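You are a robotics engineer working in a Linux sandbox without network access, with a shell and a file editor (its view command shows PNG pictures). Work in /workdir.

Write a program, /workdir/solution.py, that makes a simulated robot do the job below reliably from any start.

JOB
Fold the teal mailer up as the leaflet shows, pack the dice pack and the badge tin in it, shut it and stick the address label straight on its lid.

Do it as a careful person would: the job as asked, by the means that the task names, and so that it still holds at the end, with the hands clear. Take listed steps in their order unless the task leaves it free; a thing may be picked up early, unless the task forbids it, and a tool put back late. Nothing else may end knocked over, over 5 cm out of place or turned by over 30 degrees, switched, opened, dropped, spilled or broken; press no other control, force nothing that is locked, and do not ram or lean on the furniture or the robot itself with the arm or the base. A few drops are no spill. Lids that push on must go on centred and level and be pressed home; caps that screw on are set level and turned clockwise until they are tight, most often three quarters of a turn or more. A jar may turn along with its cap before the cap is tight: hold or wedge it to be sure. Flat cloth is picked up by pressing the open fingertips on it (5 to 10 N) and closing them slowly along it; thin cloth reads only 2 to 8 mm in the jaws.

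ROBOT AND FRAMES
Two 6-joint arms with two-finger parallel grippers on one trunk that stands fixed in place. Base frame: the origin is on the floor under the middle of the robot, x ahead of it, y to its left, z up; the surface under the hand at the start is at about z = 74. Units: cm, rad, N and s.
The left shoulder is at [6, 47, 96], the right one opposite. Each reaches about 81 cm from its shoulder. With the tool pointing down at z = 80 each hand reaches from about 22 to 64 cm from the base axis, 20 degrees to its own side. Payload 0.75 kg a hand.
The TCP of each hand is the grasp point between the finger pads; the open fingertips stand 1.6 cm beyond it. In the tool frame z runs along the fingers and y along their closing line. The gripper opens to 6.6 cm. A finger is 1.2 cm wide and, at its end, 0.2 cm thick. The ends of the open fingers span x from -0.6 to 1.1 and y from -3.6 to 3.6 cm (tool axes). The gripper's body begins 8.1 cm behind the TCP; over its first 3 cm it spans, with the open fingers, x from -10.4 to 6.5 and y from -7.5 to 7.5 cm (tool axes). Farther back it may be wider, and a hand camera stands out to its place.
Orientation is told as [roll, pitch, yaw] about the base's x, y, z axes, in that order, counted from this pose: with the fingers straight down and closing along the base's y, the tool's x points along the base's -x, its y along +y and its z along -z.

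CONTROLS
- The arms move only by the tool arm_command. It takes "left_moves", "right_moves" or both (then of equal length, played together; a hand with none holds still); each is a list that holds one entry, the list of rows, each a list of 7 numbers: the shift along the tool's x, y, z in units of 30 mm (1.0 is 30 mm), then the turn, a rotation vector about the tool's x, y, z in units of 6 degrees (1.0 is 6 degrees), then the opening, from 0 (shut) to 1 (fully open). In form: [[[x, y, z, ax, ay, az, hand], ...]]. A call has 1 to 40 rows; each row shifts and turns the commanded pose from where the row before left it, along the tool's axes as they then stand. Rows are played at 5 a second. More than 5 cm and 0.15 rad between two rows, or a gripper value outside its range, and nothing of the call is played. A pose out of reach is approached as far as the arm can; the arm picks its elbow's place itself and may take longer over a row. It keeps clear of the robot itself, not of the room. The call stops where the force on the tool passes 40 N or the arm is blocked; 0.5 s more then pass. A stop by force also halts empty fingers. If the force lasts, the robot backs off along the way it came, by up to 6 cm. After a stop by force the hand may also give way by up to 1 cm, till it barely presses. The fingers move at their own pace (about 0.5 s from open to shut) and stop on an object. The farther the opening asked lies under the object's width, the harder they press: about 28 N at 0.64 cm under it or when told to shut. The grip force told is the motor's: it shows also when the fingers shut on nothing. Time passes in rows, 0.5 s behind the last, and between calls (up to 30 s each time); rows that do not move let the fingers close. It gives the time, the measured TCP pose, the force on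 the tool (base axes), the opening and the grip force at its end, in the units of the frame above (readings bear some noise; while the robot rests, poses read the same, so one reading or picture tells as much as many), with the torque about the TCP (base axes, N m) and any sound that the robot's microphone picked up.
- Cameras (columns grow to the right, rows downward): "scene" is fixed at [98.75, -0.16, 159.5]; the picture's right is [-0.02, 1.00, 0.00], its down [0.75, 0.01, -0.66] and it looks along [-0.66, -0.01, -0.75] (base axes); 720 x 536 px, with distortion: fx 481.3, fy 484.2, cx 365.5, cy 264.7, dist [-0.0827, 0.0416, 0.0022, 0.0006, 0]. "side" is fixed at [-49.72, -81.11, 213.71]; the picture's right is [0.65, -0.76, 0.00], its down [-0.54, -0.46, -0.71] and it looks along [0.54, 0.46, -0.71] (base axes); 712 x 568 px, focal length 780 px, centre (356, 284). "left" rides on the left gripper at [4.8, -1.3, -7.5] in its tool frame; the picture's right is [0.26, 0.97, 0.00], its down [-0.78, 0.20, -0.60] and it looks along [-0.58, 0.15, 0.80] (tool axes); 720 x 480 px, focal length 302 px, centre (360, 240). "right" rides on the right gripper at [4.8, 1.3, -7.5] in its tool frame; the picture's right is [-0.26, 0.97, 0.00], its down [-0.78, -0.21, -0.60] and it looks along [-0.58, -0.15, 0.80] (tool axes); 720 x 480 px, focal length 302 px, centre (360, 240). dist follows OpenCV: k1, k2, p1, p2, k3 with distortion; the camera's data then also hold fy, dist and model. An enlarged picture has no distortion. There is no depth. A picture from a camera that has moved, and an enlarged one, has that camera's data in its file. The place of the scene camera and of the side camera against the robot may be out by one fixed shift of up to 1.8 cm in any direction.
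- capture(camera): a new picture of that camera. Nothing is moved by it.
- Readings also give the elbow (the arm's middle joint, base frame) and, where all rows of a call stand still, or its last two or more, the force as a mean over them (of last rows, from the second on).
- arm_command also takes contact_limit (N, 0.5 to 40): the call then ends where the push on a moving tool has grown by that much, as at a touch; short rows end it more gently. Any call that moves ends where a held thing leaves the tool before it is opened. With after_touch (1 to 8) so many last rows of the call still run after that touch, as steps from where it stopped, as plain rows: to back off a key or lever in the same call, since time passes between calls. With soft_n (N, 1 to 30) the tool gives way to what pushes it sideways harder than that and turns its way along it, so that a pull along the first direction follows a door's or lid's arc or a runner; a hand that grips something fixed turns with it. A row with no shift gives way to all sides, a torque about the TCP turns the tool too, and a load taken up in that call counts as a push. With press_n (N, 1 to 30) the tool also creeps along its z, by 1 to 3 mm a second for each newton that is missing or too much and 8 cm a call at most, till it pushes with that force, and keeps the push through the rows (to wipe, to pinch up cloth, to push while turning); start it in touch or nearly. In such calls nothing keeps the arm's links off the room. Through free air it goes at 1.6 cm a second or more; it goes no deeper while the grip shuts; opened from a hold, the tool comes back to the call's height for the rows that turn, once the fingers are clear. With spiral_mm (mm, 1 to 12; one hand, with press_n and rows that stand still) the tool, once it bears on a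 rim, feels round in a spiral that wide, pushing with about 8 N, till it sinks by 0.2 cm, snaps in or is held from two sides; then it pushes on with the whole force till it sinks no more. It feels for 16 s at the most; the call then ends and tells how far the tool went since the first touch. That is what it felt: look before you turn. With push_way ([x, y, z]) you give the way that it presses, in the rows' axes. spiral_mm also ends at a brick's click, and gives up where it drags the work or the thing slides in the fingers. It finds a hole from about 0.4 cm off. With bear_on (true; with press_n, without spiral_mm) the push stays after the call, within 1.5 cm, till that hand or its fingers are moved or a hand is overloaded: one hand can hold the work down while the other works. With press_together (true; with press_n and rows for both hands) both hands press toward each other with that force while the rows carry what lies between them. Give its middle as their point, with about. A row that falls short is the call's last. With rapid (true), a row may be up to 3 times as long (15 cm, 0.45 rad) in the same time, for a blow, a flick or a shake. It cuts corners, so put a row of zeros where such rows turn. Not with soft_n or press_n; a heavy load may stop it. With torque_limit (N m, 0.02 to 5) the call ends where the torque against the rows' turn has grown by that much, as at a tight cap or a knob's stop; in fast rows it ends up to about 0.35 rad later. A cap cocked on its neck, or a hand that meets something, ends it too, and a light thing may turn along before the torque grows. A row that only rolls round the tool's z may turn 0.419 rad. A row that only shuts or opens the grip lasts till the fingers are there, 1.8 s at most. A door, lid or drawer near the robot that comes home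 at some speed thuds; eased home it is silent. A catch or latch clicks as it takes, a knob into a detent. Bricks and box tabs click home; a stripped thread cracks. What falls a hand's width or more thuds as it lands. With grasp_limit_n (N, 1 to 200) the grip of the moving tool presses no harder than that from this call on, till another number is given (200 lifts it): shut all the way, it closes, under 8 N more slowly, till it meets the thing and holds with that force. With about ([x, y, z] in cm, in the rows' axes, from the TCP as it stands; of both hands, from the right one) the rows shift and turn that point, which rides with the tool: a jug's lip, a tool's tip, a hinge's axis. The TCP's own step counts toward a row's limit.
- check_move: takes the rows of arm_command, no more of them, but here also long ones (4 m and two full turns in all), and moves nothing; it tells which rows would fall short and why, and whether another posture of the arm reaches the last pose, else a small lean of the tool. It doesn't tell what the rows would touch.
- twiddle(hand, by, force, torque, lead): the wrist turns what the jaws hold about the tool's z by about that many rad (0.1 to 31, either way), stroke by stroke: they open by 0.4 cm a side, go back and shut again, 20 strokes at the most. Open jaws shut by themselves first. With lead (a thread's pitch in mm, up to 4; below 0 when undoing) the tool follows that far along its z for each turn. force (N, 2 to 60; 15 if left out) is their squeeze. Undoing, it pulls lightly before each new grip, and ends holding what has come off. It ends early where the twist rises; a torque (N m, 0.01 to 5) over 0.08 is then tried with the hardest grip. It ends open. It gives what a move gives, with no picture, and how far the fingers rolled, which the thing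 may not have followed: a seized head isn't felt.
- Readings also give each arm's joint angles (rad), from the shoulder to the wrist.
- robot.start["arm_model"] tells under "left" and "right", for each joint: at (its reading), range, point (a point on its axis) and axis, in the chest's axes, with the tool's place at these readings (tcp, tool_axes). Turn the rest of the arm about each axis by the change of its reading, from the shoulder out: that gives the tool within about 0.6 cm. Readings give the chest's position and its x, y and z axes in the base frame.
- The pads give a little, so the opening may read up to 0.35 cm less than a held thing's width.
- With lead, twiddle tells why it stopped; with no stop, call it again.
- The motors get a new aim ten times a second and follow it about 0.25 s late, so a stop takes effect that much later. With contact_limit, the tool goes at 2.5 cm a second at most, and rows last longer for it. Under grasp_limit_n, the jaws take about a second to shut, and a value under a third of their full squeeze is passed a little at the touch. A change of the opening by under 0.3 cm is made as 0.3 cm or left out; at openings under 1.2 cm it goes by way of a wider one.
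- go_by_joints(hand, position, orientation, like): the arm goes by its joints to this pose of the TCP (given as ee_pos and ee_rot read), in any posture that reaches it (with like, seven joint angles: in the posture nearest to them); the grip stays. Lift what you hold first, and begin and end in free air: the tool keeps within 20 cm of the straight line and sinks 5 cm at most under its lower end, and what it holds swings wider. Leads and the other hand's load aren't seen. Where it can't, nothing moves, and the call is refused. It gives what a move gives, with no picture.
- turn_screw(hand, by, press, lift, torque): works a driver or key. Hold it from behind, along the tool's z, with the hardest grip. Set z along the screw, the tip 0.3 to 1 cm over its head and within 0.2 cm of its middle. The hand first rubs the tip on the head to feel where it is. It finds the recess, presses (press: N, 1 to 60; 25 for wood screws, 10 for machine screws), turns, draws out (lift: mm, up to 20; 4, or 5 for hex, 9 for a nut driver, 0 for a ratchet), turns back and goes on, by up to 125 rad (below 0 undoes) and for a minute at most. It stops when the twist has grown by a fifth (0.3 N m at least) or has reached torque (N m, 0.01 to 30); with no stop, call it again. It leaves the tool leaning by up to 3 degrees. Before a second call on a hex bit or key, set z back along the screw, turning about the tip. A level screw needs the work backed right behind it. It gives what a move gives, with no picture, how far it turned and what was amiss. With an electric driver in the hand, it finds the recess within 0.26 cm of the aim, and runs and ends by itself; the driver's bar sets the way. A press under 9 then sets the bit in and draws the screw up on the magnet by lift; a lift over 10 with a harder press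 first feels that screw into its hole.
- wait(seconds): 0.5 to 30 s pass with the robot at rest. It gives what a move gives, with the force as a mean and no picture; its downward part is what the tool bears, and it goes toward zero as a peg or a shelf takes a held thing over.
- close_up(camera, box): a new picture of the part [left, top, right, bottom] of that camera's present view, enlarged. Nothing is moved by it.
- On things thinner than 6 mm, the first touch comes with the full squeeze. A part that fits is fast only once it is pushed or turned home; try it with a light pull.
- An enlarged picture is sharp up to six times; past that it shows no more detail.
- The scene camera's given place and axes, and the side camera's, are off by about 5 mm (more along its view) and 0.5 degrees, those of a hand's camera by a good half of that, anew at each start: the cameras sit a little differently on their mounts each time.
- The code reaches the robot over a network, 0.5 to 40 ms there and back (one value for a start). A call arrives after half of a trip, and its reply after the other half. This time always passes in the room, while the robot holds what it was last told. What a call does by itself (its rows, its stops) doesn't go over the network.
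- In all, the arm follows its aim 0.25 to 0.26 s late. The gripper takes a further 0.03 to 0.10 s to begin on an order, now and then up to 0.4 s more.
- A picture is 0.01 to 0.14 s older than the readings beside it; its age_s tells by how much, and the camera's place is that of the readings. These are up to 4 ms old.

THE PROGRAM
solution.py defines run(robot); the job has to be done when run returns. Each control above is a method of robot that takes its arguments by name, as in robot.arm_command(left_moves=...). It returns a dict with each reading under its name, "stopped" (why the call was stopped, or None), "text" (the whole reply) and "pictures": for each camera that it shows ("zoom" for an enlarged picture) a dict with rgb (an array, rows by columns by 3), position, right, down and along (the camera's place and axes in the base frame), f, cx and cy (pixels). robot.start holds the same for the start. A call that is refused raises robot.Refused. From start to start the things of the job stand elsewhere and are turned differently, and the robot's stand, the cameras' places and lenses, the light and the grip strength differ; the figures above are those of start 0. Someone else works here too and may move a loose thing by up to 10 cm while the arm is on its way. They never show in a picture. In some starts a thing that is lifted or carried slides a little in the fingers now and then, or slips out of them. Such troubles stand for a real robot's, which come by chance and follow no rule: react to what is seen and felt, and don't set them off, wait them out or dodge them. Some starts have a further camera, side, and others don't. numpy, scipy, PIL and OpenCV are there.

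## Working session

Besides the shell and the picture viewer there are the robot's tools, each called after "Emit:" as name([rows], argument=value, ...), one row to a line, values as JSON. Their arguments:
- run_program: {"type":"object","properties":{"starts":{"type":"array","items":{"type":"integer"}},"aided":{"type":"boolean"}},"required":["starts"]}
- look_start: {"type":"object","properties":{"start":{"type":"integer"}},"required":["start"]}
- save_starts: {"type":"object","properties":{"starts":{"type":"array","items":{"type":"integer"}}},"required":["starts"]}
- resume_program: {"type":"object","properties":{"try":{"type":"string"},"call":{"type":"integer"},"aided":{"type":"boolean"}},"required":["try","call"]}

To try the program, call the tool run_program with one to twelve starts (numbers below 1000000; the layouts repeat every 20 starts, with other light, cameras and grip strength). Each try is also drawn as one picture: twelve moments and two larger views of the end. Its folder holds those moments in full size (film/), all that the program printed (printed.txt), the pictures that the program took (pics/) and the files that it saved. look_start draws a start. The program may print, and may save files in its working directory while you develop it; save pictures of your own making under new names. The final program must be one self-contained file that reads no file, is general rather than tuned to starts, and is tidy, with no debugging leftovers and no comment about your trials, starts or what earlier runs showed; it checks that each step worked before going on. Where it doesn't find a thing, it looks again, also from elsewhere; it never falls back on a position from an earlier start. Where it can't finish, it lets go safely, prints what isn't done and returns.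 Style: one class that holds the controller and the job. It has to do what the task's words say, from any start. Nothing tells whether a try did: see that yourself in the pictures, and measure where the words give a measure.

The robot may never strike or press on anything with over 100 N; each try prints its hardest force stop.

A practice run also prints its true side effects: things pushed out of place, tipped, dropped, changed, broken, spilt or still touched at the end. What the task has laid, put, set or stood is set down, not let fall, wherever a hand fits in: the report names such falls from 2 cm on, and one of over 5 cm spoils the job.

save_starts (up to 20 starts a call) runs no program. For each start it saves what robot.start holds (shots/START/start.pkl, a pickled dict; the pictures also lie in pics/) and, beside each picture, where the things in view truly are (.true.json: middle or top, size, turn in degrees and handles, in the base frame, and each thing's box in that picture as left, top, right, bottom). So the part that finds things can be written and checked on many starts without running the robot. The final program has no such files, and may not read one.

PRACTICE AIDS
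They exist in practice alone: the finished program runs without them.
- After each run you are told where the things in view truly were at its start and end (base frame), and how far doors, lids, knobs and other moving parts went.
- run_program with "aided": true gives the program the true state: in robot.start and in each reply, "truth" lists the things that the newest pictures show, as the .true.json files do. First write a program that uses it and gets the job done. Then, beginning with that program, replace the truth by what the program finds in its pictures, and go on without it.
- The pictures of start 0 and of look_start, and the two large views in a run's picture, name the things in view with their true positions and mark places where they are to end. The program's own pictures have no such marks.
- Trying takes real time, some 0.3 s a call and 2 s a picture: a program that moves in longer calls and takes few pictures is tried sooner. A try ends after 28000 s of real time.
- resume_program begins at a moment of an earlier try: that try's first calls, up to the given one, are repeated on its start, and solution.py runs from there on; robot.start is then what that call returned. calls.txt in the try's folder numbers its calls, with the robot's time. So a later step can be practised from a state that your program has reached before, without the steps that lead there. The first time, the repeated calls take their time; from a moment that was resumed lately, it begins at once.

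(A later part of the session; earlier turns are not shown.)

Emit:
run_program(starts=[0,1,2,4,5,6,7,8], aided=true)

```text
start 0: the program ran to its end; ended at 506 s after 196 calls; force stops 0; side effects: none; picture: runs/065_start0/film.png
truly, at the start (base frame, cm): teal mailer middle [31.5, -7.6, 74.1], turned -61.0 degrees; dice pack middle [35.1, 44.7, 74.9], turned 44.0 degrees; teal mailer inside top [31.9, -7.4, 74.3], turned -61.0 degrees; badge tin middle [57.7, 34.7, 74.8], turned 121.0 degrees; address label middle [46.2, -41.4, 81.5], turned -125.0 degrees; teal mailer left back ear middle [33.2, 6.3, 74.1], turned to 0.0 degrees (shut 90.0, open 0.0); teal mailer left lid wing middle [41.0, 9.5, 74.1], turned to 0.0 degrees (shut 90.0, open 0.0); teal mailer left inner wall middle [22.4, 8.8, 74.1], turned to 0.0 degrees (shut 90.0, open 0.0); teal mailer left wall top middle [24.0, 6.0, 74.1], turned to 0.0 degrees (shut 90.0, open 0.0); teal mailer back wall middle [38.8, -3.6, 74.1], turned to -0.0 degrees (shut 90.0, open 0.0); teal mailer right outer wall middle [37.5, -18.4, 74.1], turned to -0.0 degrees (shut 90.0, open 0.0); teal mailer left outer wall middle [25.6, 3.1, 74.1], turned to -0.0 degrees (shut 90.0, open 0.0); teal mailer front wall middle [24.2, -11.7, 74.1], turned to 0.0 degrees (shut 90.0, open 0.0); teal mailer right back ear middle [44.2, -13.6, 74.1], turned to 0.0 degrees (shut 90.0, open 0.0); teal mailer right front ear middle [29.8, -21.6, 74.1], turned to -0.0 degrees (shut 90.0, open 0.0); teal mailer right wall top middle [39.1, -21.3, 74.1], turned to 0.0 degrees (shut 90.0, open 0.0)
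truly, at the end (base frame, cm): teal mailer middle [52.2, 14.3, 74.1], turned -85.0 degrees; dice pack middle [35.1, 44.7, 74.9], turned 44.0 degrees; teal mailer inside top [52.6, 14.4, 74.3], turned -85.0 degrees; badge tin middle [57.7, 34.7, 74.8], turned 120.0 degrees; address label middle [46.2, -41.4, 81.5], turned -125.0 degrees; teal mailer tuck flap middle [51.0, 14.2, 91.5], turned to -0.5 degrees (shut 90.0, open 0.0); teal mailer left lid wing middle [53.7, 24.9, 84.7], turned to 2.4 degrees (shut 90.0, open 0.0); teal mailer left front ear middle [43.0, 25.0, 74.2], turned to 0.4 degrees (shut 90.0, open 0.0); teal mailer lid middle [54.7, 14.6, 84.7], turned to 24.8 degrees (shut 90.0, open 0.0); teal mailer front wall middle [43.9, 13.6, 74.2], turned to 0.5 degrees (shut 90.0, open 0.0); teal mailer left outer wall middle [51.1, 26.6, 74.2], turned to 0.1 degrees (shut 90.0, open 0.0); teal mailer left wall top middle [50.9, 29.9, 74.2], turned to -0.6 degrees (shut 90.0, open 0.0); teal mailer left inner wall middle [50.6, 33.1, 74.2], turned to 0.7 degrees (shut 90.0, open 0.0); label feeder middle [50.1, -44.2, 77.7], turned -125.0 degrees; teal mailer left back ear middle [57.7, 25.8, 77.0], turned to -32.7 degrees (shut 90.0, open 0.0); teal mailer right lid wing middle [55.4, 4.2, 84.6], turned to 4.6 degrees (shut 90.0, open 0.0)
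truly, parts that move: teal mailer left back ear turns from 90 (shut) to 0 (open) degrees: 0 at the start, -73.7 to 0.4 on the way, -32.7 at the end; teal mailer left lid wing turns from 90 (shut) to 0 (open) degrees: 0 at the start, -5.4 to 39.9 on the way, 2.4 at the end; teal mailer left inner wall turns from 90 (shut) to 0 (open) degrees: 0 at the start, 0 to 0.8 on the way, 0.7 at the end; teal mailer left wall top turns from 90 (shut) to 0 (open) degrees: 0 at the start, -0.6 to 0.7 on the way, -0.6 at the end; teal mailer back wall turns from 90 (shut) to 0 (open) degrees: -0 at the start, -0.1 to 161.4 on the way, 93.5 at the end; teal mailer right outer wall turns from 90 (shut) to 0 (open) degrees: -0 at the start, -0.2 to 0.7 on the way, 0.1 at the end; teal mailer left outer wall turns from 90 (shut) to 0 (open) degrees: -0 at the start, -0.1 to 0.6 on the way, 0.1 at the end; teal mailer front wall turns from 90 (shut) to 0 (open) degrees: 0 at the start, -0.4 to 0.5 on the way, 0.5 at the end

start 1: the program ran to its end; ended at 1112 s after 396 calls; force stops 0; side effects: none; picture: runs/065_start1/film.png
truly, at the start (base frame, cm): teal mailer middle [33.0, -3.9, 74.1], turned -124.0 degrees; dice pack middle [53.3, 37.1, 74.9], turned 18.0 degrees; teal mailer inside top [33.4, -4.1, 74.3], turned -124.0 degrees; badge tin middle [53.7, 27.9, 74.8], turned 176.0 degrees; address label middle [40.5, -47.0, 81.5], turned -75.0 degrees; teal mailer right back ear middle [33.6, -17.9, 74.1], turned to 0.0 degrees (shut 90.0, open 0.0); teal mailer right outer wall middle [26.2, -14.1, 74.1], turned to -0.0 degrees (shut 90.0, open 0.0); teal mailer back wall middle [40.0, -8.5, 74.1], turned to -0.0 degrees (shut 90.0, open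 0.0); teal mailer right wall top middle [24.4, -16.9, 74.1], turned to 0.0 degrees (shut 90.0, open 0.0); teal mailer left front ear middle [32.5, 10.1, 74.1], turned to -0.0 degrees (shut 90.0, open 0.0); teal mailer right inner wall middle [22.6, -19.6, 74.1], turned to 0.0 degrees (shut 90.0, open 0.0); teal mailer right lid wing middle [41.1, -21.7, 74.1], turned to 0.0 degrees (shut 90.0, open 0.0); teal mailer right front ear middle [19.9, -8.8, 74.1], turned to -0.0 degrees (shut 90.0, open 0.0); teal mailer lid middle [46.8, -13.1, 74.1], turned to -0.0 degrees (shut 90.0, open 0.0); teal mailer left wall top middle [41.7, 9.1, 74.1], turned to 0.0 degrees (shut 90.0, open 0.0); teal mailer left outer wall middle [39.9, 6.3, 74.1], turned to -0.0 degrees (shut 90.0, open 0.0)
truly, at the end (base frame, cm): teal mailer middle [38.1, 1.5, 74.1], turned -91.0 degrees; dice pack middle [37.9, 4.7, 75.2], turned 0.0 degrees; teal mailer inside top [38.5, 1.5, 74.3], turned -91.0 degrees; badge tin middle [38.2, -1.6, 75.1], turned 40.0 degrees; address label middle [37.7, -0.4, 80.0], turned -90.0 degrees; teal mailer left wall top middle [38.2, 10.5, 80.0], turned to 92.1 degrees (shut 90.0, open 0.0); teal mailer right wall top middle [38.0, -7.5, 80.0], turned to 93.3 degrees (shut 90.0, open 0.0); teal mailer left front ear middle [35.1, 10.6, 77.0], turned to 89.5 degrees (shut 90.0, open 0.0); teal mailer left outer wall middle [38.2, 10.9, 77.1], turned to 89.5 degrees (shut 90.0, open 0.0); teal mailer left inner wall middle [38.2, 10.2, 77.1], turned to 87.2 degrees (shut 90.0, open 0.0); teal mailer left lid wing middle [38.3, 9.3, 77.7], turned to 99.9 degrees (shut 90.0, open 0.0); teal mailer right front ear middle [35.0, -7.5, 77.0], turned to 89.5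 degrees (shut 90.0, open 0.0); teal mailer left back ear middle [41.2, 10.5, 76.9], turned to 89.5 degrees (shut 90.0, open 0.0); teal mailer right outer wall middle [38.0, -7.8, 77.1], turned to 89.5 degrees (shut 90.0, open 0.0); teal mailer right inner wall middle [38.0, -7.1, 77.1], turned to 86.0 degrees (shut 90.0, open 0.0); teal mailer right lid wing middle [38.1, -6.3, 77.7], turned to 100.0 degrees (shut 90.0, open 0.0)
truly, parts that move: teal mailer right back ear turns from 90 (shut) to 0 (open) degrees: 0 at the start, -77.6 to 154.2 on the way, 89.5 at the end; teal mailer right outer wall turns from 90 (shut) to 0 (open) degrees: -0 at the start, -0.1 to 90.4 on the way, 89.5 at the end; teal mailer back wall turns from 90 (shut) to 0 (open) degrees: -0 at the start, -0.1 to 162.4 on the way, 91.1 at the end; teal mailer right wall top turns from 90 (shut) to 0 (open) degrees: 0 at the start, -0.9 to 99 on the way, 93.3 at the end; teal mailer left front ear turns from 90 (shut) to 0 (open) degrees: -0 at the start, -62.4 to 167.9 on the way, 89.5 at the end; teal mailer right inner wall turns from 90 (shut) to 0 (open) degrees: 0 at the start, 0 to 109.2 on the way, 86 at the end; teal mailer right lid wing turns from 90 (shut) to 0 (open) degrees: 0 at the start, 0 to 172 on the way, 100 at the end; teal mailer right front ear turns from 90 (shut) to 0 (open) degrees: -0 at the start, -62.4 to 163.9 on the way, 89.5 at the end

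start 2: the program ran to its end; ended at 1071 s after 366 calls; force stops 0; side effects: none; picture: runs/065_start2/film.png
truly, at the start (base frame, cm): teal mailer middle [25.8, 1.8, 74.1], turned -92.0 degrees; dice pack middle [52.6, 45.3, 74.9], turned 52.0 degrees; teal mailer inside top [26.2, 1.8, 74.3], turned -92.0 degrees; badge tin middle [37.6, 32.7, 74.8], turned 99.0 degrees; address label middle [46.3, -43.8, 81.5], turned -101.0 degrees; teal mailer right outer wall middle [25.3, -10.5, 74.1], turned to -0.0 degrees (shut 90.0, open 0.0); teal mailer right back ear middle [33.6, -9.9, 74.1], turned to 0.0 degrees (shut 90.0, open 0.0); teal mailer right wall top middle [25.2, -13.8, 74.1], turned to 0.0 degrees (shut 90.0, open 0.0); teal mailer back wall middle [34.1, 1.5, 74.1], turned to -0.0 degrees (shut 90.0, open 0.0); teal mailer right front ear middle [17.2, -9.3, 74.1], turned to -0.0 degrees (shut 90.0, open 0.0); teal mailer right inner wall middle [25.1, -17.0, 74.1], turned to 0.0 degrees (shut 90.0, open 0.0); teal mailer front wall middle [17.4, 2.1, 74.1], turned to -0.0 degrees (shut 90.0, open 0.0); teal mailer right lid wing middle [42.0, -9.1, 74.1], turned to 0.0 degrees (shut 90.0, open 0.0); teal mailer lid middle [42.3, 1.2, 74.1], turned to -0.0 degrees (shut 90.0, open 0.0); teal mailer left inner wall middle [26.4, 20.6, 74.1], turned to 0.0 degrees (shut 90.0, open 0.0); teal mailer left back ear middle [34.3, 12.9, 74.1], turned to 0.0 degrees (shut 90.0, open 0.0)
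truly, at the end (base frame, cm): teal mailer middle [37.8, 1.6, 74.1], turned -91.0 degrees; dice pack middle [37.4, 5.2, 75.2], turned -1.0 degrees; teal mailer inside top [38.2, 1.6, 74.3], turned -91.0 degrees; badge tin middle [37.3, -1.4, 75.1], turned 19.0 degrees; address label middle [37.0, -0.8, 80.0], turned -87.0 degrees; teal mailer left wall top middle [38.0, 10.6, 80.0], turned to 91.1 degrees (shut 90.0, open 0.0); teal mailer left front ear middle [34.9, 10.7, 77.0], turned to 89.5 degrees (shut 90.0, open 0.0); teal mailer right wall top middle [37.6, -7.4, 80.0], turned to 92.1 degrees (shut 90.0, open 0.0); teal mailer left outer wall middle [38.0, 10.9, 77.1], turned to 89.5 degrees (shut 90.0, open 0.0); teal mailer left lid wing middle [38.1, 9.5, 77.7], turned to 97.2 degrees (shut 90.0, open 0.0); teal mailer left inner wall middle [38.0, 10.2, 77.1], turned to 88.2 degrees (shut 90.0, open 0.0); teal mailer left back ear middle [41.0, 10.5, 76.9], turned to 89.5 degrees (shut 90.0, open 0.0); teal mailer right front ear middle [34.5, -7.4, 77.0], turned to 89.5 degrees (shut 90.0, open 0.0); teal mailer right outer wall middle [37.6, -7.8, 77.1], turned to 89.5 degrees (shut 90.0, open 0.0); teal mailer right inner wall middle [37.6, -7.1, 77.1], turned to 87.2 degrees (shut 90.0, open 0.0); teal mailer right lid wing middle [37.7, -6.2, 77.7], turned to 100.1 degrees (shut 90.0, open 0.0)
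truly, parts that move: teal mailer right outer wall turns from 90 (shut) to 0 (open) degrees: -0 at the start, -0.1 to 90.4 on the way, 89.5 at the end; teal mailer right back ear turns from 90 (shut) to 0 (open) degrees: 0 at the start, -74.6 to 158.4 on the way, 89.5 at the end; teal mailer right wall top turns from 90 (shut) to 0 (open) degrees: 0 at the start, -0.9 to 99 on the way, 92.1 at the end; teal mailer back wall turns from 90 (shut) to 0 (open) degrees: -0 at the start, -0.1 to 161.6 on the way, 91 at the end; teal mailer right front ear turns from 90 (shut) to 0 (open) degrees: -0 at the start, -62.2 to 166.7 on the way, 89.5 at the end; teal mailer right inner wall turns from 90 (shut) to 0 (open) degrees: 0 at the start, 0 to 110.7 on the way, 87.2 at the end; teal mailer front wall turns from 90 (shut) to 0 (open) degrees: -0 at the start, -0 to 158.1 on the way, 89.4 at the end; teal mailer right lid wing turns from 90 (shut) to 0 (open) degrees: 0 at the start, -1.2 to 172 on the way, 100.1 at the end

start 4: the program ran to its end; ended at 701 s after 240 calls; force stops 1, the hardest at 40 N; side effects: none; picture: runs/065_start4/film.png
truly, at the start (base frame, cm): teal mailer middle [28.6, -1.1, 74.1], turned -97.0 degrees; dice pack middle [24.8, 27.8, 74.9], turned 49.0 degrees; teal mailer inside top [29.0, -1.1, 74.3], turned -97.0 degrees; badge tin middle [40.3, 39.6, 74.8], turned -103.0 degrees; address label middle [55.6, -47.4, 81.5], turned -110.0 degrees; teal mailer right back ear middle [35.4, -13.4, 74.1], turned to 0.0 degrees (shut 90.0, open 0.0); teal mailer right outer wall middle [27.1, -13.3, 74.1], turned to -0.0 degrees (shut 90.0, open 0.0); teal mailer back wall middle [36.9, -2.1, 74.1], turned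 to -0.0 degrees (shut 90.0, open 0.0); teal mailer right wall top middle [26.8, -16.6, 74.1], turned to 0.0 degrees (shut 90.0, open 0.0); teal mailer right lid wing middle [43.9, -13.3, 74.1], turned to 0.0 degrees (shut 90.0, open 0.0); teal mailer left inner wall middle [30.8, 17.6, 74.1], turned to 0.0 degrees (shut 90.0, open 0.0); teal mailer left wall top middle [30.4, 14.4, 74.1], turned to 0.0 degrees (shut 90.0, open 0.0); teal mailer left back ear middle [38.1, 9.2, 74.1], turned to 0.0 degrees (shut 90.0, open 0.0); teal mailer right inner wall middle [26.4, -19.8, 74.1], turned to 0.0 degrees (shut 90.0, open 0.0); teal mailer left outer wall middle [30.1, 11.1, 74.1], turned to -0.0 degrees (shut 90.0, open 0.0); teal mailer lid middle [45.0, -3.1, 74.1], turned to -0.0 degrees (shut 90.0, open 0.0)
truly, at the end (base frame, cm): teal mailer middle [43.4, 0.6, 74.1], turned -90.0 degrees; dice pack middle [24.8, 27.8, 74.9], turned 49.0 degrees; teal mailer inside top [43.8, 0.6, 74.3], turned -90.0 degrees; badge tin middle [40.3, 39.6, 74.8], turned -103.0 degrees; address label middle [55.6, -47.4, 81.5], turned -110.0 degrees; teal mailer left inner wall middle [43.3, 15.1, 78.7], turned to 54.5 degrees (shut 90.0, open 0.0); teal mailer left lid wing middle [48.1, 9.8, 85.4], turned to 63.5 degrees (shut 90.0, open 0.0); teal mailer right front ear middle [37.1, -10.6, 76.9], turned to -23.9 degrees (shut 90.0, open 0.0); teal mailer right lid wing middle [50.2, -9.7, 85.3], turned to -1.1 degrees (shut 90.0, open 0.0); teal mailer left wall top middle [43.3, 15.9, 75.7], turned to 43.8 degrees (shut 90.0, open 0.0); teal mailer left front ear middle [40.2, 10.3, 77.0], turned to 71.9 degrees (shut 90.0, open 0.0); teal mailer right inner wall middle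 [43.6, -18.2, 74.4], turned to 0.7 degrees (shut 90.0, open 0.0); teal mailer right wall top middle [43.6, -14.9, 74.2], turned to 1.0 degrees (shut 90.0, open 0.0); teal mailer left outer wall middle [43.4, 12.9, 74.8], turned to 12.5 degrees (shut 90.0, open 0.0); teal mailer left back ear middle [46.9, 10.1, 77.3], turned to 79.5 degrees (shut 90.0, open 0.0); teal mailer right outer wall middle [43.5, -11.7, 74.2], turned to 0.7 degrees (shut 90.0, open 0.0)
truly, parts that move: teal mailer right back ear turns from 90 (shut) to 0 (open) degrees: 0 at the start, -75.1 to 0.2 on the way, -30.3 at the end; teal mailer right outer wall turns from 90 (shut) to 0 (open) degrees: -0 at the start, -0.1 to 8.7 on the way, 0.7 at the end; teal mailer back wall turns from 90 (shut) to 0 (open) degrees: -0 at the start, -0.1 to 161.7 on the way, 81.5 at the end; teal mailer right wall top turns from 90 (shut) to 0 (open) degrees: 0 at the start, -0.9 to 2.1 on the way, 1 at the end; teal mailer right lid wing turns from 90 (shut) to 0 (open) degrees: 0 at the start, -1.8 to 0.3 on the way, -1.1 at the end; teal mailer left inner wall turns from 90 (shut) to 0 (open) degrees: 0 at the start, -2.4 to 117.3 on the way, 54.5 at the end; teal mailer left wall top turns from 90 (shut) to 0 (open) degrees: 0 at the start, -0.8 to 81.4 on the way, 43.8 at the end; teal mailer left back ear turns from 90 (shut) to 0 (open) degrees: 0 at the start, -75.1 to 141 on the way, 79.5 at the end

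start 5: the program ran to its end; ended at 742 s after 252 calls; force stops 2, the hardest at 40 N; side effects: none; picture: runs/065_start5/film.png
truly, at the start (base frame, cm): teal mailer middle [29.9, 8.6, 74.1], turned -57.0 degrees; dice pack middle [63.8, 30.3, 74.9], turned 175.0 degrees; teal mailer inside top [30.2, 8.8, 74.3], turned -57.0 degrees; badge tin middle [62.4, 37.4, 74.8], turned 10.0 degrees; address label middle [57.3, -33.1, 81.5], turned -76.0 degrees; teal mailer right inner wall middle [40.0, -7.2, 74.1], turned to 0.0 degrees (shut 90.0, open 0.0); teal mailer right wall top middle [38.3, -4.5, 74.1], turned to 0.0 degrees (shut 90.0, open 0.0); teal mailer right front ear middle [29.1, -5.4, 74.1], turned to -0.0 degrees (shut 90.0, open 0.0); teal mailer right outer wall middle [36.5, -1.7, 74.1], turned to -0.0 degrees (shut 90.0, open 0.0); teal mailer left back ear middle [30.7, 22.6, 74.1], turned to 0.0 degrees (shut 90.0, open 0.0); teal mailer left lid wing middle [38.3, 26.3, 74.1], turned to 0.0 degrees (shut 90.0, open 0.0); teal mailer back wall middle [36.9, 13.1, 74.1], turned to -0.0 degrees (shut 90.0, open 0.0); teal mailer lid middle [43.8, 17.5, 74.1], turned to -0.0 degrees (shut 90.0, open 0.0); teal mailer right back ear middle [42.9, 3.5, 74.1], turned to 0.0 degrees (shut 90.0, open 0.0); teal mailer left outer wall middle [23.3, 19.0, 74.1], turned to -0.0 degrees (shut 90.0, open 0.0); teal mailer left wall top middle [21.5, 21.8, 74.1], turned to 0.0 degrees (shut 90.0, open 0.0)
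truly, at the end (base frame, cm): teal mailer middle [43.5, 1.8, 74.1], turned -86.0 degrees; dice pack middle [63.8, 30.3, 74.9], turned 175.0 degrees; teal mailer inside top [43.9, 1.9, 74.3], turned -86.0 degrees; badge tin middle [62.4, 37.4, 74.8], turned 10.0 degrees; address label middle [57.3, -33.1, 81.5], turned -76.0 degrees; teal mailer left inner wall middle [42.5, 16.3, 78.7], turned to 35.9 degrees (shut 90.0, open 0.0); teal mailer left lid wing middle [47.0, 11.2, 85.4], turned to 66.5 degrees (shut 90.0, open 0.0); teal mailer left wall top middle [42.4, 17.0, 75.6], turned to 60.5 degrees (shut 90.0, open 0.0); teal mailer left front ear middle [39.6, 11.3, 77.0], turned to 72.3 degrees (shut 90.0, open 0.0); teal mailer right front ear middle [37.7, -9.6, 76.9], turned to -30.5 degrees (shut 90.0, open 0.0); teal mailer right lid wing middle [50.4, -8.0, 85.3], turned to 1.1 degrees (shut 90.0, open 0.0); teal mailer right inner wall middle [44.9, -16.9, 74.3], turned to 0.4 degrees (shut 90.0, open 0.0); teal mailer left outer wall middle [42.6, 14.1, 74.7], turned to 10.7 degrees (shut 90.0, open 0.0); teal mailer tuck flap middle [49.9, 2.3, 93.1], turned to 0.1 degrees (shut 90.0, open 0.0); teal mailer left back ear middle [46.2, 11.5, 77.2], turned to 79.4 degrees (shut 90.0, open 0.0); teal mailer right wall top middle [44.6, -13.7, 74.2], turned to 0.9 degrees (shut 90.0, open 0.0)
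truly, parts that move: teal mailer right inner wall turns from 90 (shut) to 0 (open) degrees: 0 at the start, 0 to 1.1 on the way, 0.4 at the end; teal mailer right wall top turns from 90 (shut) to 0 (open) degrees: 0 at the start, -1 to 1.2 on the way, 0.9 at the end; teal mailer right front ear turns from 90 (shut) to 0 (open) degrees: -0 at the start, -65.4 to 1.3 on the way, -30.5 at the end; teal mailer right outer wall turns from 90 (shut) to 0 (open) degrees: -0 at the start, -0.1 to 1.3 on the way, 0.6 at the end; teal mailer left back ear turns from 90 (shut) to 0 (open) degrees: 0 at the start, -76.7 to 141 on the way, 79.4 at the end; teal mailer left lid wing turns from 90 (shut) to 0 (open) degrees: 0 at the start, -5.9 to 89.6 on the way, 66.5 at the end; teal mailer back wall turns from 90 (shut) to 0 (open) degrees: -0 at the start, -0.1 to 162.1 on the way, 84.1 at the end; teal mailer lid turns from 90 (shut) to 0 (open) degrees: -0 at the start, -0 to 7 on the way, 3.9 at the end

start 6: the program ran to its end; ended at 514 s after 210 calls; force stops 1, the hardest at 40 N; side effects: none; picture: runs/065_start6/film.png
truly, at the start (base frame, cm): teal mailer middle [32.2, -1.2, 74.1], turned -113.0 degrees; dice pack middle [42.4, 33.5, 74.9], turned 9.0 degrees; teal mailer inside top [32.5, -1.3, 74.3], turned -113.0 degrees; badge tin middle [57.3, 32.7, 74.8], turned -35.0 degrees; address label middle [37.5, -49.5, 81.5], turned -79.0 degrees; teal mailer right back ear middle [35.2, -14.9, 74.1], turned to 0.0 degrees (shut 90.0, open 0.0); teal mailer right outer wall middle [27.3, -12.5, 74.1], turned to -0.0 degrees (shut 90.0, open 0.0); teal mailer back wall middle [39.8, -4.5, 74.1], turned to -0.0 degrees (shut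 90.0, open 0.0); teal mailer right wall top middle [26.0, -15.5, 74.1], turned to 0.0 degrees (shut 90.0, open 0.0); teal mailer right lid wing middle [43.3, -17.3, 74.1], turned to 0.0 degrees (shut 90.0, open 0.0); teal mailer right inner wall middle [24.7, -18.4, 74.1], turned to 0.0 degrees (shut 90.0, open 0.0); teal mailer lid middle [47.3, -7.7, 74.1], turned to -0.0 degrees (shut 90.0, open 0.0); teal mailer right front ear middle [20.1, -8.3, 74.1], turned to -0.0 degrees (shut 90.0, open 0.0); teal mailer front wall middle [24.5, 2.1, 74.1], turned to 0.0 degrees (shut 90.0, open 0.0); teal mailer left front ear middle [29.1, 12.5, 74.1], turned to -0.0 degrees (shut 90.0, open 0.0); teal mailer left outer wall middle [37.0, 10.1, 74.1], turned to -0.0 degrees (shut 90.0, open 0.0)
truly, at the end (base frame, cm): teal mailer middle [21.8, -21.6, 74.2], turned -127.0 degrees; dice pack middle [42.4, 33.5, 74.9], turned 9.0 degrees; teal mailer inside top [22.1, -21.9, 74.3], turned -127.0 degrees; badge tin middle [57.3, 32.7, 74.8], turned -35.0 degrees; address label middle [37.5, -49.5, 81.5], turned -79.0 degrees; teal mailer back wall middle [28.5, -26.7, 74.2], turned to -0.0 degrees (shut 90.0, open 0.0); teal mailer left lid wing middle [41.1, -23.6, 75.3], turned to 31.1 degrees (shut 90.0, open 0.0); teal mailer lid middle [35.0, -31.6, 74.2], turned to 0.1 degrees (shut 90.0, open 0.0); teal mailer left back ear middle [35.2, -17.5, 74.2], turned to 0.6 degrees (shut 90.0, open 0.0); teal mailer tuck flap middle [41.2, -36.3, 74.2], turned to 0.6 degrees (shut 90.0, open 0.0); teal mailer right lid wing middle [28.8, -39.9, 74.2], turned to 1.2 degrees (shut 90.0, open 0.0); teal mailer right back ear middle [21.5, -35.6, 74.2], turned to 1.0 degrees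 (shut 90.0, open 0.0); teal mailer left outer wall middle [29.2, -11.8, 74.2], turned to 0.1 degrees (shut 90.0, open 0.0); teal mailer left wall top middle [31.2, -9.2, 74.2], turned to -0.1 degrees (shut 90.0, open 0.0); teal mailer right outer wall middle [14.4, -31.4, 74.2], turned to 0.0 degrees (shut 90.0, open 0.0); teal mailer front wall middle [15.2, -16.6, 74.2], turned to 0.2 degrees (shut 90.0, open 0.0)
truly, parts that move: teal mailer right back ear turns from 90 (shut) to 0 (open) degrees: 0 at the start, 0 to 1 on the way, 1 at the end; teal mailer right outer wall turns from 90 (shut) to 0 (open) degrees: -0 at the start, -0 to 0.1 on the way, 0 at the end; teal mailer back wall turns from 90 (shut) to 0 (open) degrees: -0 at the start, -0.2 to -0 on the way, -0 at the end; teal mailer right wall top turns from 90 (shut) to 0 (open) degrees: 0 at the start, 0 to 1 on the way, 0 at the end; teal mailer right lid wing turns from 90 (shut) to 0 (open) degrees: 0 at the start, 0 to 1.3 on the way, 1.2 at the end; teal mailer right inner wall turns from 90 (shut) to 0 (open) degrees: 0 at the start, 0 to 0.1 on the way, 0 at the end; teal mailer lid turns from 90 (shut) to 0 (open) degrees: -0 at the start, -0 to 0.1 on the way, 0.1 at the end; teal mailer right front ear turns from 90 (shut) to 0 (open) degrees: -0 at the start, -0 to 0.2 on the way, 0.2 at the end

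start 7: the program ran to its end; ended at 667 s after 241 calls; force stops 0; side effects: none; picture: runs/065_start7/film.png
truly, at the start (base frame, cm): teal mailer middle [31.4, 11.4, 74.1], turned -105.0 degrees; dice pack middle [63.4, 46.9, 74.9], turned 8.0 degrees; teal mailer inside top [31.8, 11.3, 74.3], turned -105.0 degrees; badge tin middle [38.7, 37.7, 74.8], turned -76.0 degrees; address label middle [55.1, -38.6, 81.5], turned -109.0 degrees; teal mailer right back ear middle [36.3, -1.7, 74.1], turned to 0.0 degrees (shut 90.0, open 0.0); teal mailer right outer wall middle [28.1, -0.4, 74.1], turned to -0.0 degrees (shut 90.0, open 0.0); teal mailer right wall top middle [27.2, -3.6, 74.1], turned to 0.0 degrees (shut 90.0, open 0.0); teal mailer right lid wing middle [44.6, -3.0, 74.1], turned to 0.0 degrees (shut 90.0, open 0.0); teal mailer right inner wall middle [26.4, -6.7, 74.1], turned to 0.0 degrees (shut 90.0, open 0.0); teal mailer back wall middle [39.4, 9.2, 74.1], turned to -0.0 degrees (shut 90.0, open 0.0); teal mailer lid middle [47.3, 7.0, 74.1], turned to -0.0 degrees (shut 90.0, open 0.0); teal mailer right front ear middle [20.4, 2.7, 74.1], turned to -0.0 degrees (shut 90.0, open 0.0); teal mailer left inner wall middle [36.4, 29.6, 74.1], turned to 0.0 degrees (shut 90.0, open 0.0); teal mailer left wall top middle [35.5, 26.5, 74.1], turned to 0.0 degrees (shut 90.0, open 0.0); teal mailer left outer wall middle [34.6, 23.3, 74.1], turned to -0.0 degrees (shut 90.0, open 0.0)
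truly, at the end (base frame, cm): teal mailer middle [40.8, 2.5, 74.1], turned -85.0 degrees; dice pack middle [63.4, 46.9, 74.9], turned 8.0 degrees; teal mailer inside top [41.2, 2.5, 74.3], turned -85.0 degrees; badge tin middle [38.7, 37.7, 74.8], turned -76.0 degrees; address label middle [55.1, -38.6, 81.5], turned -109.0 degrees; teal mailer left lid wing middle [44.5, 12.3, 85.4], turned to 54.0 degrees (shut 90.0, open 0.0); teal mailer left inner wall middle [39.6, 16.8, 78.7], turned to 26.6 degrees (shut 90.0, open 0.0); teal mailer left wall top middle [39.5, 17.6, 75.6], turned to 70.3 degrees (shut 90.0, open 0.0); teal mailer left front ear middle [36.8, 12.0, 77.0], turned to 70.3 degrees (shut 90.0, open 0.0); teal mailer right lid wing middle [47.9, -7.3, 85.3], turned to -0.9 degrees (shut 90.0, open 0.0); teal mailer tuck flap middle [47.4, 3.1, 93.1], turned to 0.1 degrees (shut 90.0, open 0.0); teal mailer right front ear middle [35.4, -9.2, 77.0], turned to -22.1 degrees (shut 90.0, open 0.0); teal mailer left outer wall middle [39.8, 14.7, 74.7], turned to 10.8 degrees (shut 90.0, open 0.0); teal mailer right inner wall middle [42.4, -16.2, 74.4], turned to 0.6 degrees (shut 90.0, open 0.0); teal mailer left back ear middle [43.4, 12.3, 77.2], turned to 75.8 degrees (shut 90.0, open 0.0); teal mailer right wall top middle [42.1, -13.0, 74.2], turned to 1.2 degrees (shut 90.0, open 0.0)
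truly, parts that move: teal mailer right back ear turns from 90 (shut) to 0 (open) degrees: 0 at the start, -74.2 to 0.2 on the way, -33.6 at the end; teal mailer right outer wall turns from 90 (shut) to 0 (open) degrees: -0 at the start, -0.1 to 8.7 on the way, 0.7 at the end; teal mailer right wall top turns from 90 (shut) to 0 (open) degrees: 0 at the start, -0.9 to 2.2 on the way, 1.2 at the end; teal mailer right lid wing turns from 90 (shut) to 0 (open) degrees: 0 at the start, -1.3 to 1.2 on the way, -0.9 at the end; teal mailer right inner wall turns from 90 (shut) to 0 (open) degrees: 0 at the start, 0 to 1 on the way, 0.6 at the end; teal mailer back wall turns from 90 (shut) to 0 (open) degrees: -0 at the start, -0.1 to 161.4 on the way, 83.9 at the end; teal mailer lid turns from 90 (shut) to 0 (open) degrees: -0 at the start, -0 to 7.6 on the way, 3.5 at the end; teal mailer right front ear turns from 90 (shut) to 0 (open) degrees: -0 at the start, -62.9 to 1.3 on the way, -22.1 at the end

start 8: the program ran to its end; ended at 1053 s after 369 calls; force stops 0; side effects: none; picture: runs/065_start8/film.png
truly, at the start (base frame, cm): teal mailer middle [32.4, -6.8, 74.1], turned -72.0 degrees; dice pack middle [41.3, 38.0, 74.9], turned 121.0 degrees; teal mailer inside top [32.8, -6.7, 74.3], turned -72.0 degrees; badge tin middle [61.4, 34.7, 74.8], turned 97.0 degrees; address label middle [53.5, -45.6, 81.5], turned -117.0 degrees; teal mailer left lid wing middle [45.0, 8.2, 74.1], turned to 0.0 degrees (shut 90.0, open 0.0); teal mailer right outer wall middle [36.2, -18.5, 74.1], turned to -0.0 degrees (shut 90.0, open 0.0); teal mailer right front ear middle [28.1, -20.1, 74.1], turned to -0.0 degrees (shut 90.0, open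 0.0); teal mailer left back ear middle [36.7, 6.6, 74.1], turned to 0.0 degrees (shut 90.0, open 0.0); teal mailer right wall top middle [37.2, -21.6, 74.1], turned to 0.0 degrees (shut 90.0, open 0.0); teal mailer front wall middle [24.5, -9.3, 74.1], turned to 0.0 degrees (shut 90.0, open 0.0); lead plug middle [41.4, 48.6, 74.7], turned -90.0 degrees; teal mailer right back ear middle [43.7, -15.1, 74.1], turned to 0.0 degrees (shut 90.0, open 0.0); teal mailer right inner wall middle [38.2, -24.7, 74.1], turned to 0.0 degrees (shut 90.0, open 0.0); teal mailer back wall middle [40.4, -4.2, 74.1], turned to -0.0 degrees (shut 90.0, open 0.0); teal mailer left inner wall middle [26.6, 11.1, 74.1], turned to 0.0 degrees (shut 90.0, open 0.0)
truly, at the end (base frame, cm): teal mailer middle [38.0, 1.8, 74.1], turned -88.0 degrees; teal mailer inside top [38.4, 1.9, 74.3], turned -88.0 degrees; badge tin middle [37.8, -1.2, 75.1], turned 80.0 degrees; address label middle [37.8, -0.2, 80.0], turned -88.0 degrees; teal mailer left wall top middle [37.6, 10.9, 80.1], turned to 88.6 degrees (shut 90.0, open 0.0); teal mailer left front ear middle [34.6, 10.7, 77.0], turned to 89.5 degrees (shut 90.0, open 0.0); teal mailer left outer wall middle [37.6, 11.2, 77.1], turned to 89.5 degrees (shut 90.0, open 0.0); teal mailer right wall top middle [38.3, -7.2, 80.0], turned to 93.0 degrees (shut 90.0, open 0.0); teal mailer left lid wing middle [37.8, 9.8, 77.7], turned to 97.0 degrees (shut 90.0, open 0.0); teal mailer left inner wall middle [37.7, 10.5, 77.2], turned to 90.7 degrees (shut 90.0, open 0.0); teal mailer left back ear middle [40.6, 11.0, 76.9], turned to 89.5 degrees (shut 90.0, open 0.0); teal mailer right front ear middle [35.2, -7.3, 77.0], turned to 89.6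 degrees (shut 90.0, open 0.0); teal mailer right outer wall middle [38.3, -7.5, 77.1], turned to 89.5 degrees (shut 90.0, open 0.0); teal mailer right inner wall middle [38.3, -6.8, 77.1], turned to 86.3 degrees (shut 90.0, open 0.0); teal mailer right lid wing middle [38.3, -6.0, 77.7], turned to 100.4 degrees (shut 90.0, open 0.0); teal mailer right back ear middle [41.3, -7.1, 76.9], turned to 89.5 degrees (shut 90.0, open 0.0)
truly, parts that move: teal mailer left lid wing turns from 90 (shut) to 0 (open) degrees: 0 at the start, -5.8 to 167.3 on the way, 97 at the end; teal mailer right outer wall turns from 90 (shut) to 0 (open) degrees: -0 at the start, -0.1 to 90.5 on the way, 89.5 at the end; teal mailer right front ear turns from 90 (shut) to 0 (open) degrees: -0 at the start, -68.1 to 165.6 on the way, 89.6 at the end; teal mailer left back ear turns from 90 (shut) to 0 (open) degrees: 0 at the start, -75.3 to 154.4 on the way, 89.5 at the end; teal mailer right wall top turns from 90 (shut) to 0 (open) degrees: 0 at the start, -0.9 to 99 on the way, 93 at the end; teal mailer front wall turns from 90 (shut) to 0 (open) degrees: 0 at the start, 0 to 160.1 on the way, 89.3 at the end; teal mailer right back ear turns from 90 (shut) to 0 (open) degrees: 0 at the start, -75.3 to 161.1 on the way, 89.5 at the end; teal mailer right inner wall turns from 90 (shut) to 0 (open) degrees: 0 at the start, 0 to 109.7 on the way, 86.3 at the end
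```

```bash
cd /workdir && dev/s 65 && dev/l 065_start0 3 4 && dev/l 065_start6 0 3
```

```text
065_start0 FAIL 0:1 1:0 2:3 3:3 4:8 END 196 t 506.1 []
      [4] the mailer does not look as expected
      [4] the right hand cannot reach [ 3.8 -3.7  4.9]
      [4] the right hand cannot reach [ 3.8 -3.8  4.9]
      [4] the right hand cannot reach [ 3.9 -3.8  7.1]
      [4] the right hand cannot reach [ 3.9 -3.8  7.1]
      [4] Not done: folding the front wall folding the left ears raising the left wall locking th
065_start1 OK 0:1 1:1 2:3 3:3 4:3 5:1 6:3 7:2 8:2 9:4 10:1 11:2 12:2 13:2 14:0 END 396 t 1111.7 ['391 label off [0.5 -0.2 0.0] 0.3']
065_start2 OK 0:1 1:0 2:2 3:4 4:3 5:1 6:3 7:1 8:2 9:4 10:1 11:2 12:2 13:2 14:0 END 366 t 1071.1 ['361 label off [1.1 -0.9 0.0] 4.4']
065_start4 FAIL 0:1 1:0 2:2 3:3 4:3 5:2 6:3 7:4 END 240 t 700.6 []
      [5] 153 STOP row 22 (left hand):  40 fold_ear<fold_ears<fold_ears_in
      [7] Not done: locking the left wall folding the right ears raising the right wall locking t
065_start5 FAIL 0:1 1:0 2:3 3:3 4:3 5:2 6:3 7:5 END 252 t 741.5 []
      [2] 34 STOP row 3 (left hand):  40  drag<lay<square_up
      [5] 153 STOP row 10 (left hand):  40 fold_ear<fold_ears<fold_ears_in
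      [7] the mailer does not look as expected
      [7] Not done: locking the left wall folding the right ears raising the right wall locking t
065_start6 FAIL 0:1 1:0 2:3 3:11 END 210 t 514.4 []
      [3] the left hand cannot reach [-14.8  19.3   2.6]
      [3] the left hand cannot reach [-15.3  19.5   8.1]
      [3] the left hand cannot reach [-12.4  17.9   3. ]
      [3] 99 STOP row 1 (right hand):  40 withdraw<withdraw<fold_back
      [3] the left hand cannot reach [-12.4  17.9   3. ]
      [3] the left hand cannot reach [-12.5  17.7   3.1]
      [3] the left hand cannot reach [-12.6  17.5   3.2]
      [3] the left hand cannot reach [-12.8  17.9   9.3]
      [3] the left hand cannot reach [-12.8  17.9   9.3]
      [3] the left hand cannot reach [-12.8  17.9   9.3]
      [3] the left hand cannot reach [-12.8  17.9   9.3]
      [3] the left hand cannot reach [-12.8  17.9   9.3]
      [3] the left hand cannot reach [-12.8  17.9   9.3]
      [3] Not done: folding the back wall folding the front wall folding the left ears raising th
065_start7 FAIL 0:1 1:0 2:3 3:3 4:3 5:1 6:3 7:4 END 241 t 666.7 []
      [7] Not done: locking the left wall folding the right ears raising the right wall locking t
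065_start8 OK 0:1 1:0 2:3 3:3 4:3 5:1 6:3 7:1 8:2 9:4 10:1 11:2 12:2 13:2 14:0 END 369 t 1053.5 ['364 label off [0.3 -0.3 0.0] -0.2']
/workdir/runs/065_start0
== 3 folding the back wall @67 t=145 cpu=48
86 raise_back [0.0 0.0 0.3] 366 94 2 | bw 65/-0 l 0/13 lbe -7/0 rbe -4/0
95 drag [0 0 -0.4] 365 93 2 | bw 63/-0 lbe -5/0 rbe -4/0
108 set_back [0 0.0 0.2] 404 82 4 | bw 104/96 lbe -39/-74 rbe -39/-36
== 4 folding the front wall @108 t=264 cpu=63
117 drag [-0.1 0.0 -0.3] 385 82 5 | bw 97/96 lbe -38/-35
130 raise_front [-0.4 -0.1 -2.1] 208 41 26 | fw 10/-0 bw 102/98 l 0/25 lfe 6/0 rbe -28/-27
PRINT Trying again: the mailer does not look as expected
139 fold_front [0.0 -0.1 -0.3] 298 73 17 | fw 2/-0 lfe -2/0
152 raise_front [0.1 0 0.1] 353 75 21 | fw 3/0 lfe 1/0 rbe -36/-26
PRINT Trying again: the right hand cannot reach [ 3.8 -3.7  4.9]
162 fold_front [0.1 -0.1 0] 334 71 10 | fw 3/0 bw 110/94 lfe -2/0 rbe -29/-27
PRINT Trying again: the right hand cannot reach [ 3.8 -3.8  4.9]
172 fold_front [0.1 -0.1 0.1] 320 70 9 | fw 2/0 lfe 1/0
PRINT Trying again: the right hand cannot reach [ 3.9 -3.8  7.1]
182 fold_front [0.0 -0.2 -0.2] 349 72 11 | fw 2/0 lfe 0/0
PRINT Trying again: the right hand cannot reach [ 3.9 -3.8  7.1]
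192 fold_front [0 -0.1 -0.2] 325 69 9 | fw 5/0 lfe -2/0
PRINT Not done: folding the front wall folding the left ears raising the left wall locking th
END 196 t 506.1
/workdir/runs/065_start6
== 0 finding the mailer @0 t=0 cpu=0
19 cal agree 0.89 edges [139 168 224 197 101 124 86 76 189 137] box [32.0 -1.2 -112.9] gauge [-0.2 0 0.1]
22 calibrate [-0.1 0.0 -0.1] 433 96 3 |
== 1 making room @22 t=50 cpu=20
24   pack met 0.83 [0.2 0.1 -0.7]
26   pack met 0.90 [0 0.0 -0.1]
28   tin met 0.81 [0.1 0.2 0.0]
30   tin met 0.96 [-0.1 0.1 0.0]
== 2 laying the mailer square @31 t=65 cpu=22
40 drag [0 0.1 0.3] 509 97 3 |
49 drag [0.0 0.0 0.1] 515 96 3 |
62 cal agree 0.82 edges [211 222 114 124 166 163 132 136] box [33.0 2.1 -94.8] gauge [-0.1 0.1 0.2]
65 calibrate [0.0 0.0 0.0] 499 98 4 |
== 3 folding the back wall @65 t=145 cpu=49
PRINT Trying again: the left hand cannot reach [-14.8  19.3   2.6]
80 fold_back [0.1 0 0.3] 427 91 3 | bw -0/-0 lbe -2/0 llw 0/17 rbe 0/1
PRINT Trying again: the left hand cannot reach [-15.3  19.5   8.1]
94 fold_back [0.1 -0.1 -0.2] 396 84 3 | bw 0/-0 lbe 0/1 llw 0/32 rbe 4/1
PRINT Trying again: the left hand cannot reach [-12.4  17.9   3. ]
99 STOP row 1 (right hand): the force on the tool passed its limit at 40 withdraw<withdraw<fold_back
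106 fold_back [0 0 -0.1] 396 84 4 | bw -0/-0 lbe -1/1 rbe 2/1
PRINT Trying again: the left hand cannot reach [-12.4  17.9   3. ]
118 fold_back [0.1 -0.1 0] 381 85 3 | bw -0/-0 lbe -0/1 rbe 2/1
PRINT Trying again: the left hand cannot reach [-12.5  17.7   3.1]
130 fold_back [0.1 0 -0.4] 356 81 4 | bw 0/-0 lbe 1/1 rbe 4/1
PRINT Trying again: the left hand cannot reach [-12.6  17.5   3.2]
142 fold_back [0 0 0.6] 313 75 3 | bw -0/-0 lbe 1/1 rbe 6/1
PRINT Trying again: the left hand cannot reach [-12.8  17.9   9.3]
153 fold_back [0.1 -0.1 -0.3] 317 81 3 | bw -0/-0 lbe 0/1 rbe 5/1
PRINT Trying again: the left hand cannot reach [-12.8  17.9   9.3]
164 fold_back [0 0 0.1] 271 73 4 | bw -0/-0 lbe -0/1 rbe 7/1
PRINT Trying again: the left hand cannot reach [-12.8  17.9   9.3]
175 fold_back [0.0 0 0.4] 259 77 6 | bw -0/-0 lbe 1/1 rbe 6/1
PRINT Trying again: the left hand cannot reach [-12.8  17.9   9.3]
186 fold_back [0.0 0.1 -0.4] 239 77 5 | bw -0/-0 lbe 0/1 rbe 8/1
PRINT Trying again: the left hand cannot reach [-12.8  17.9   9.3]
197 fold_back [0.1 0.0 0.2] 233 78 5 | bw -0/-0 lbe -0/1 rbe 12/1
PRINT Trying again: the left hand cannot reach [-12.8  17.9   9.3]
PRINT Not done: folding the back wall folding the front wall folding the left ears raising th
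END 210 t 514.4
```

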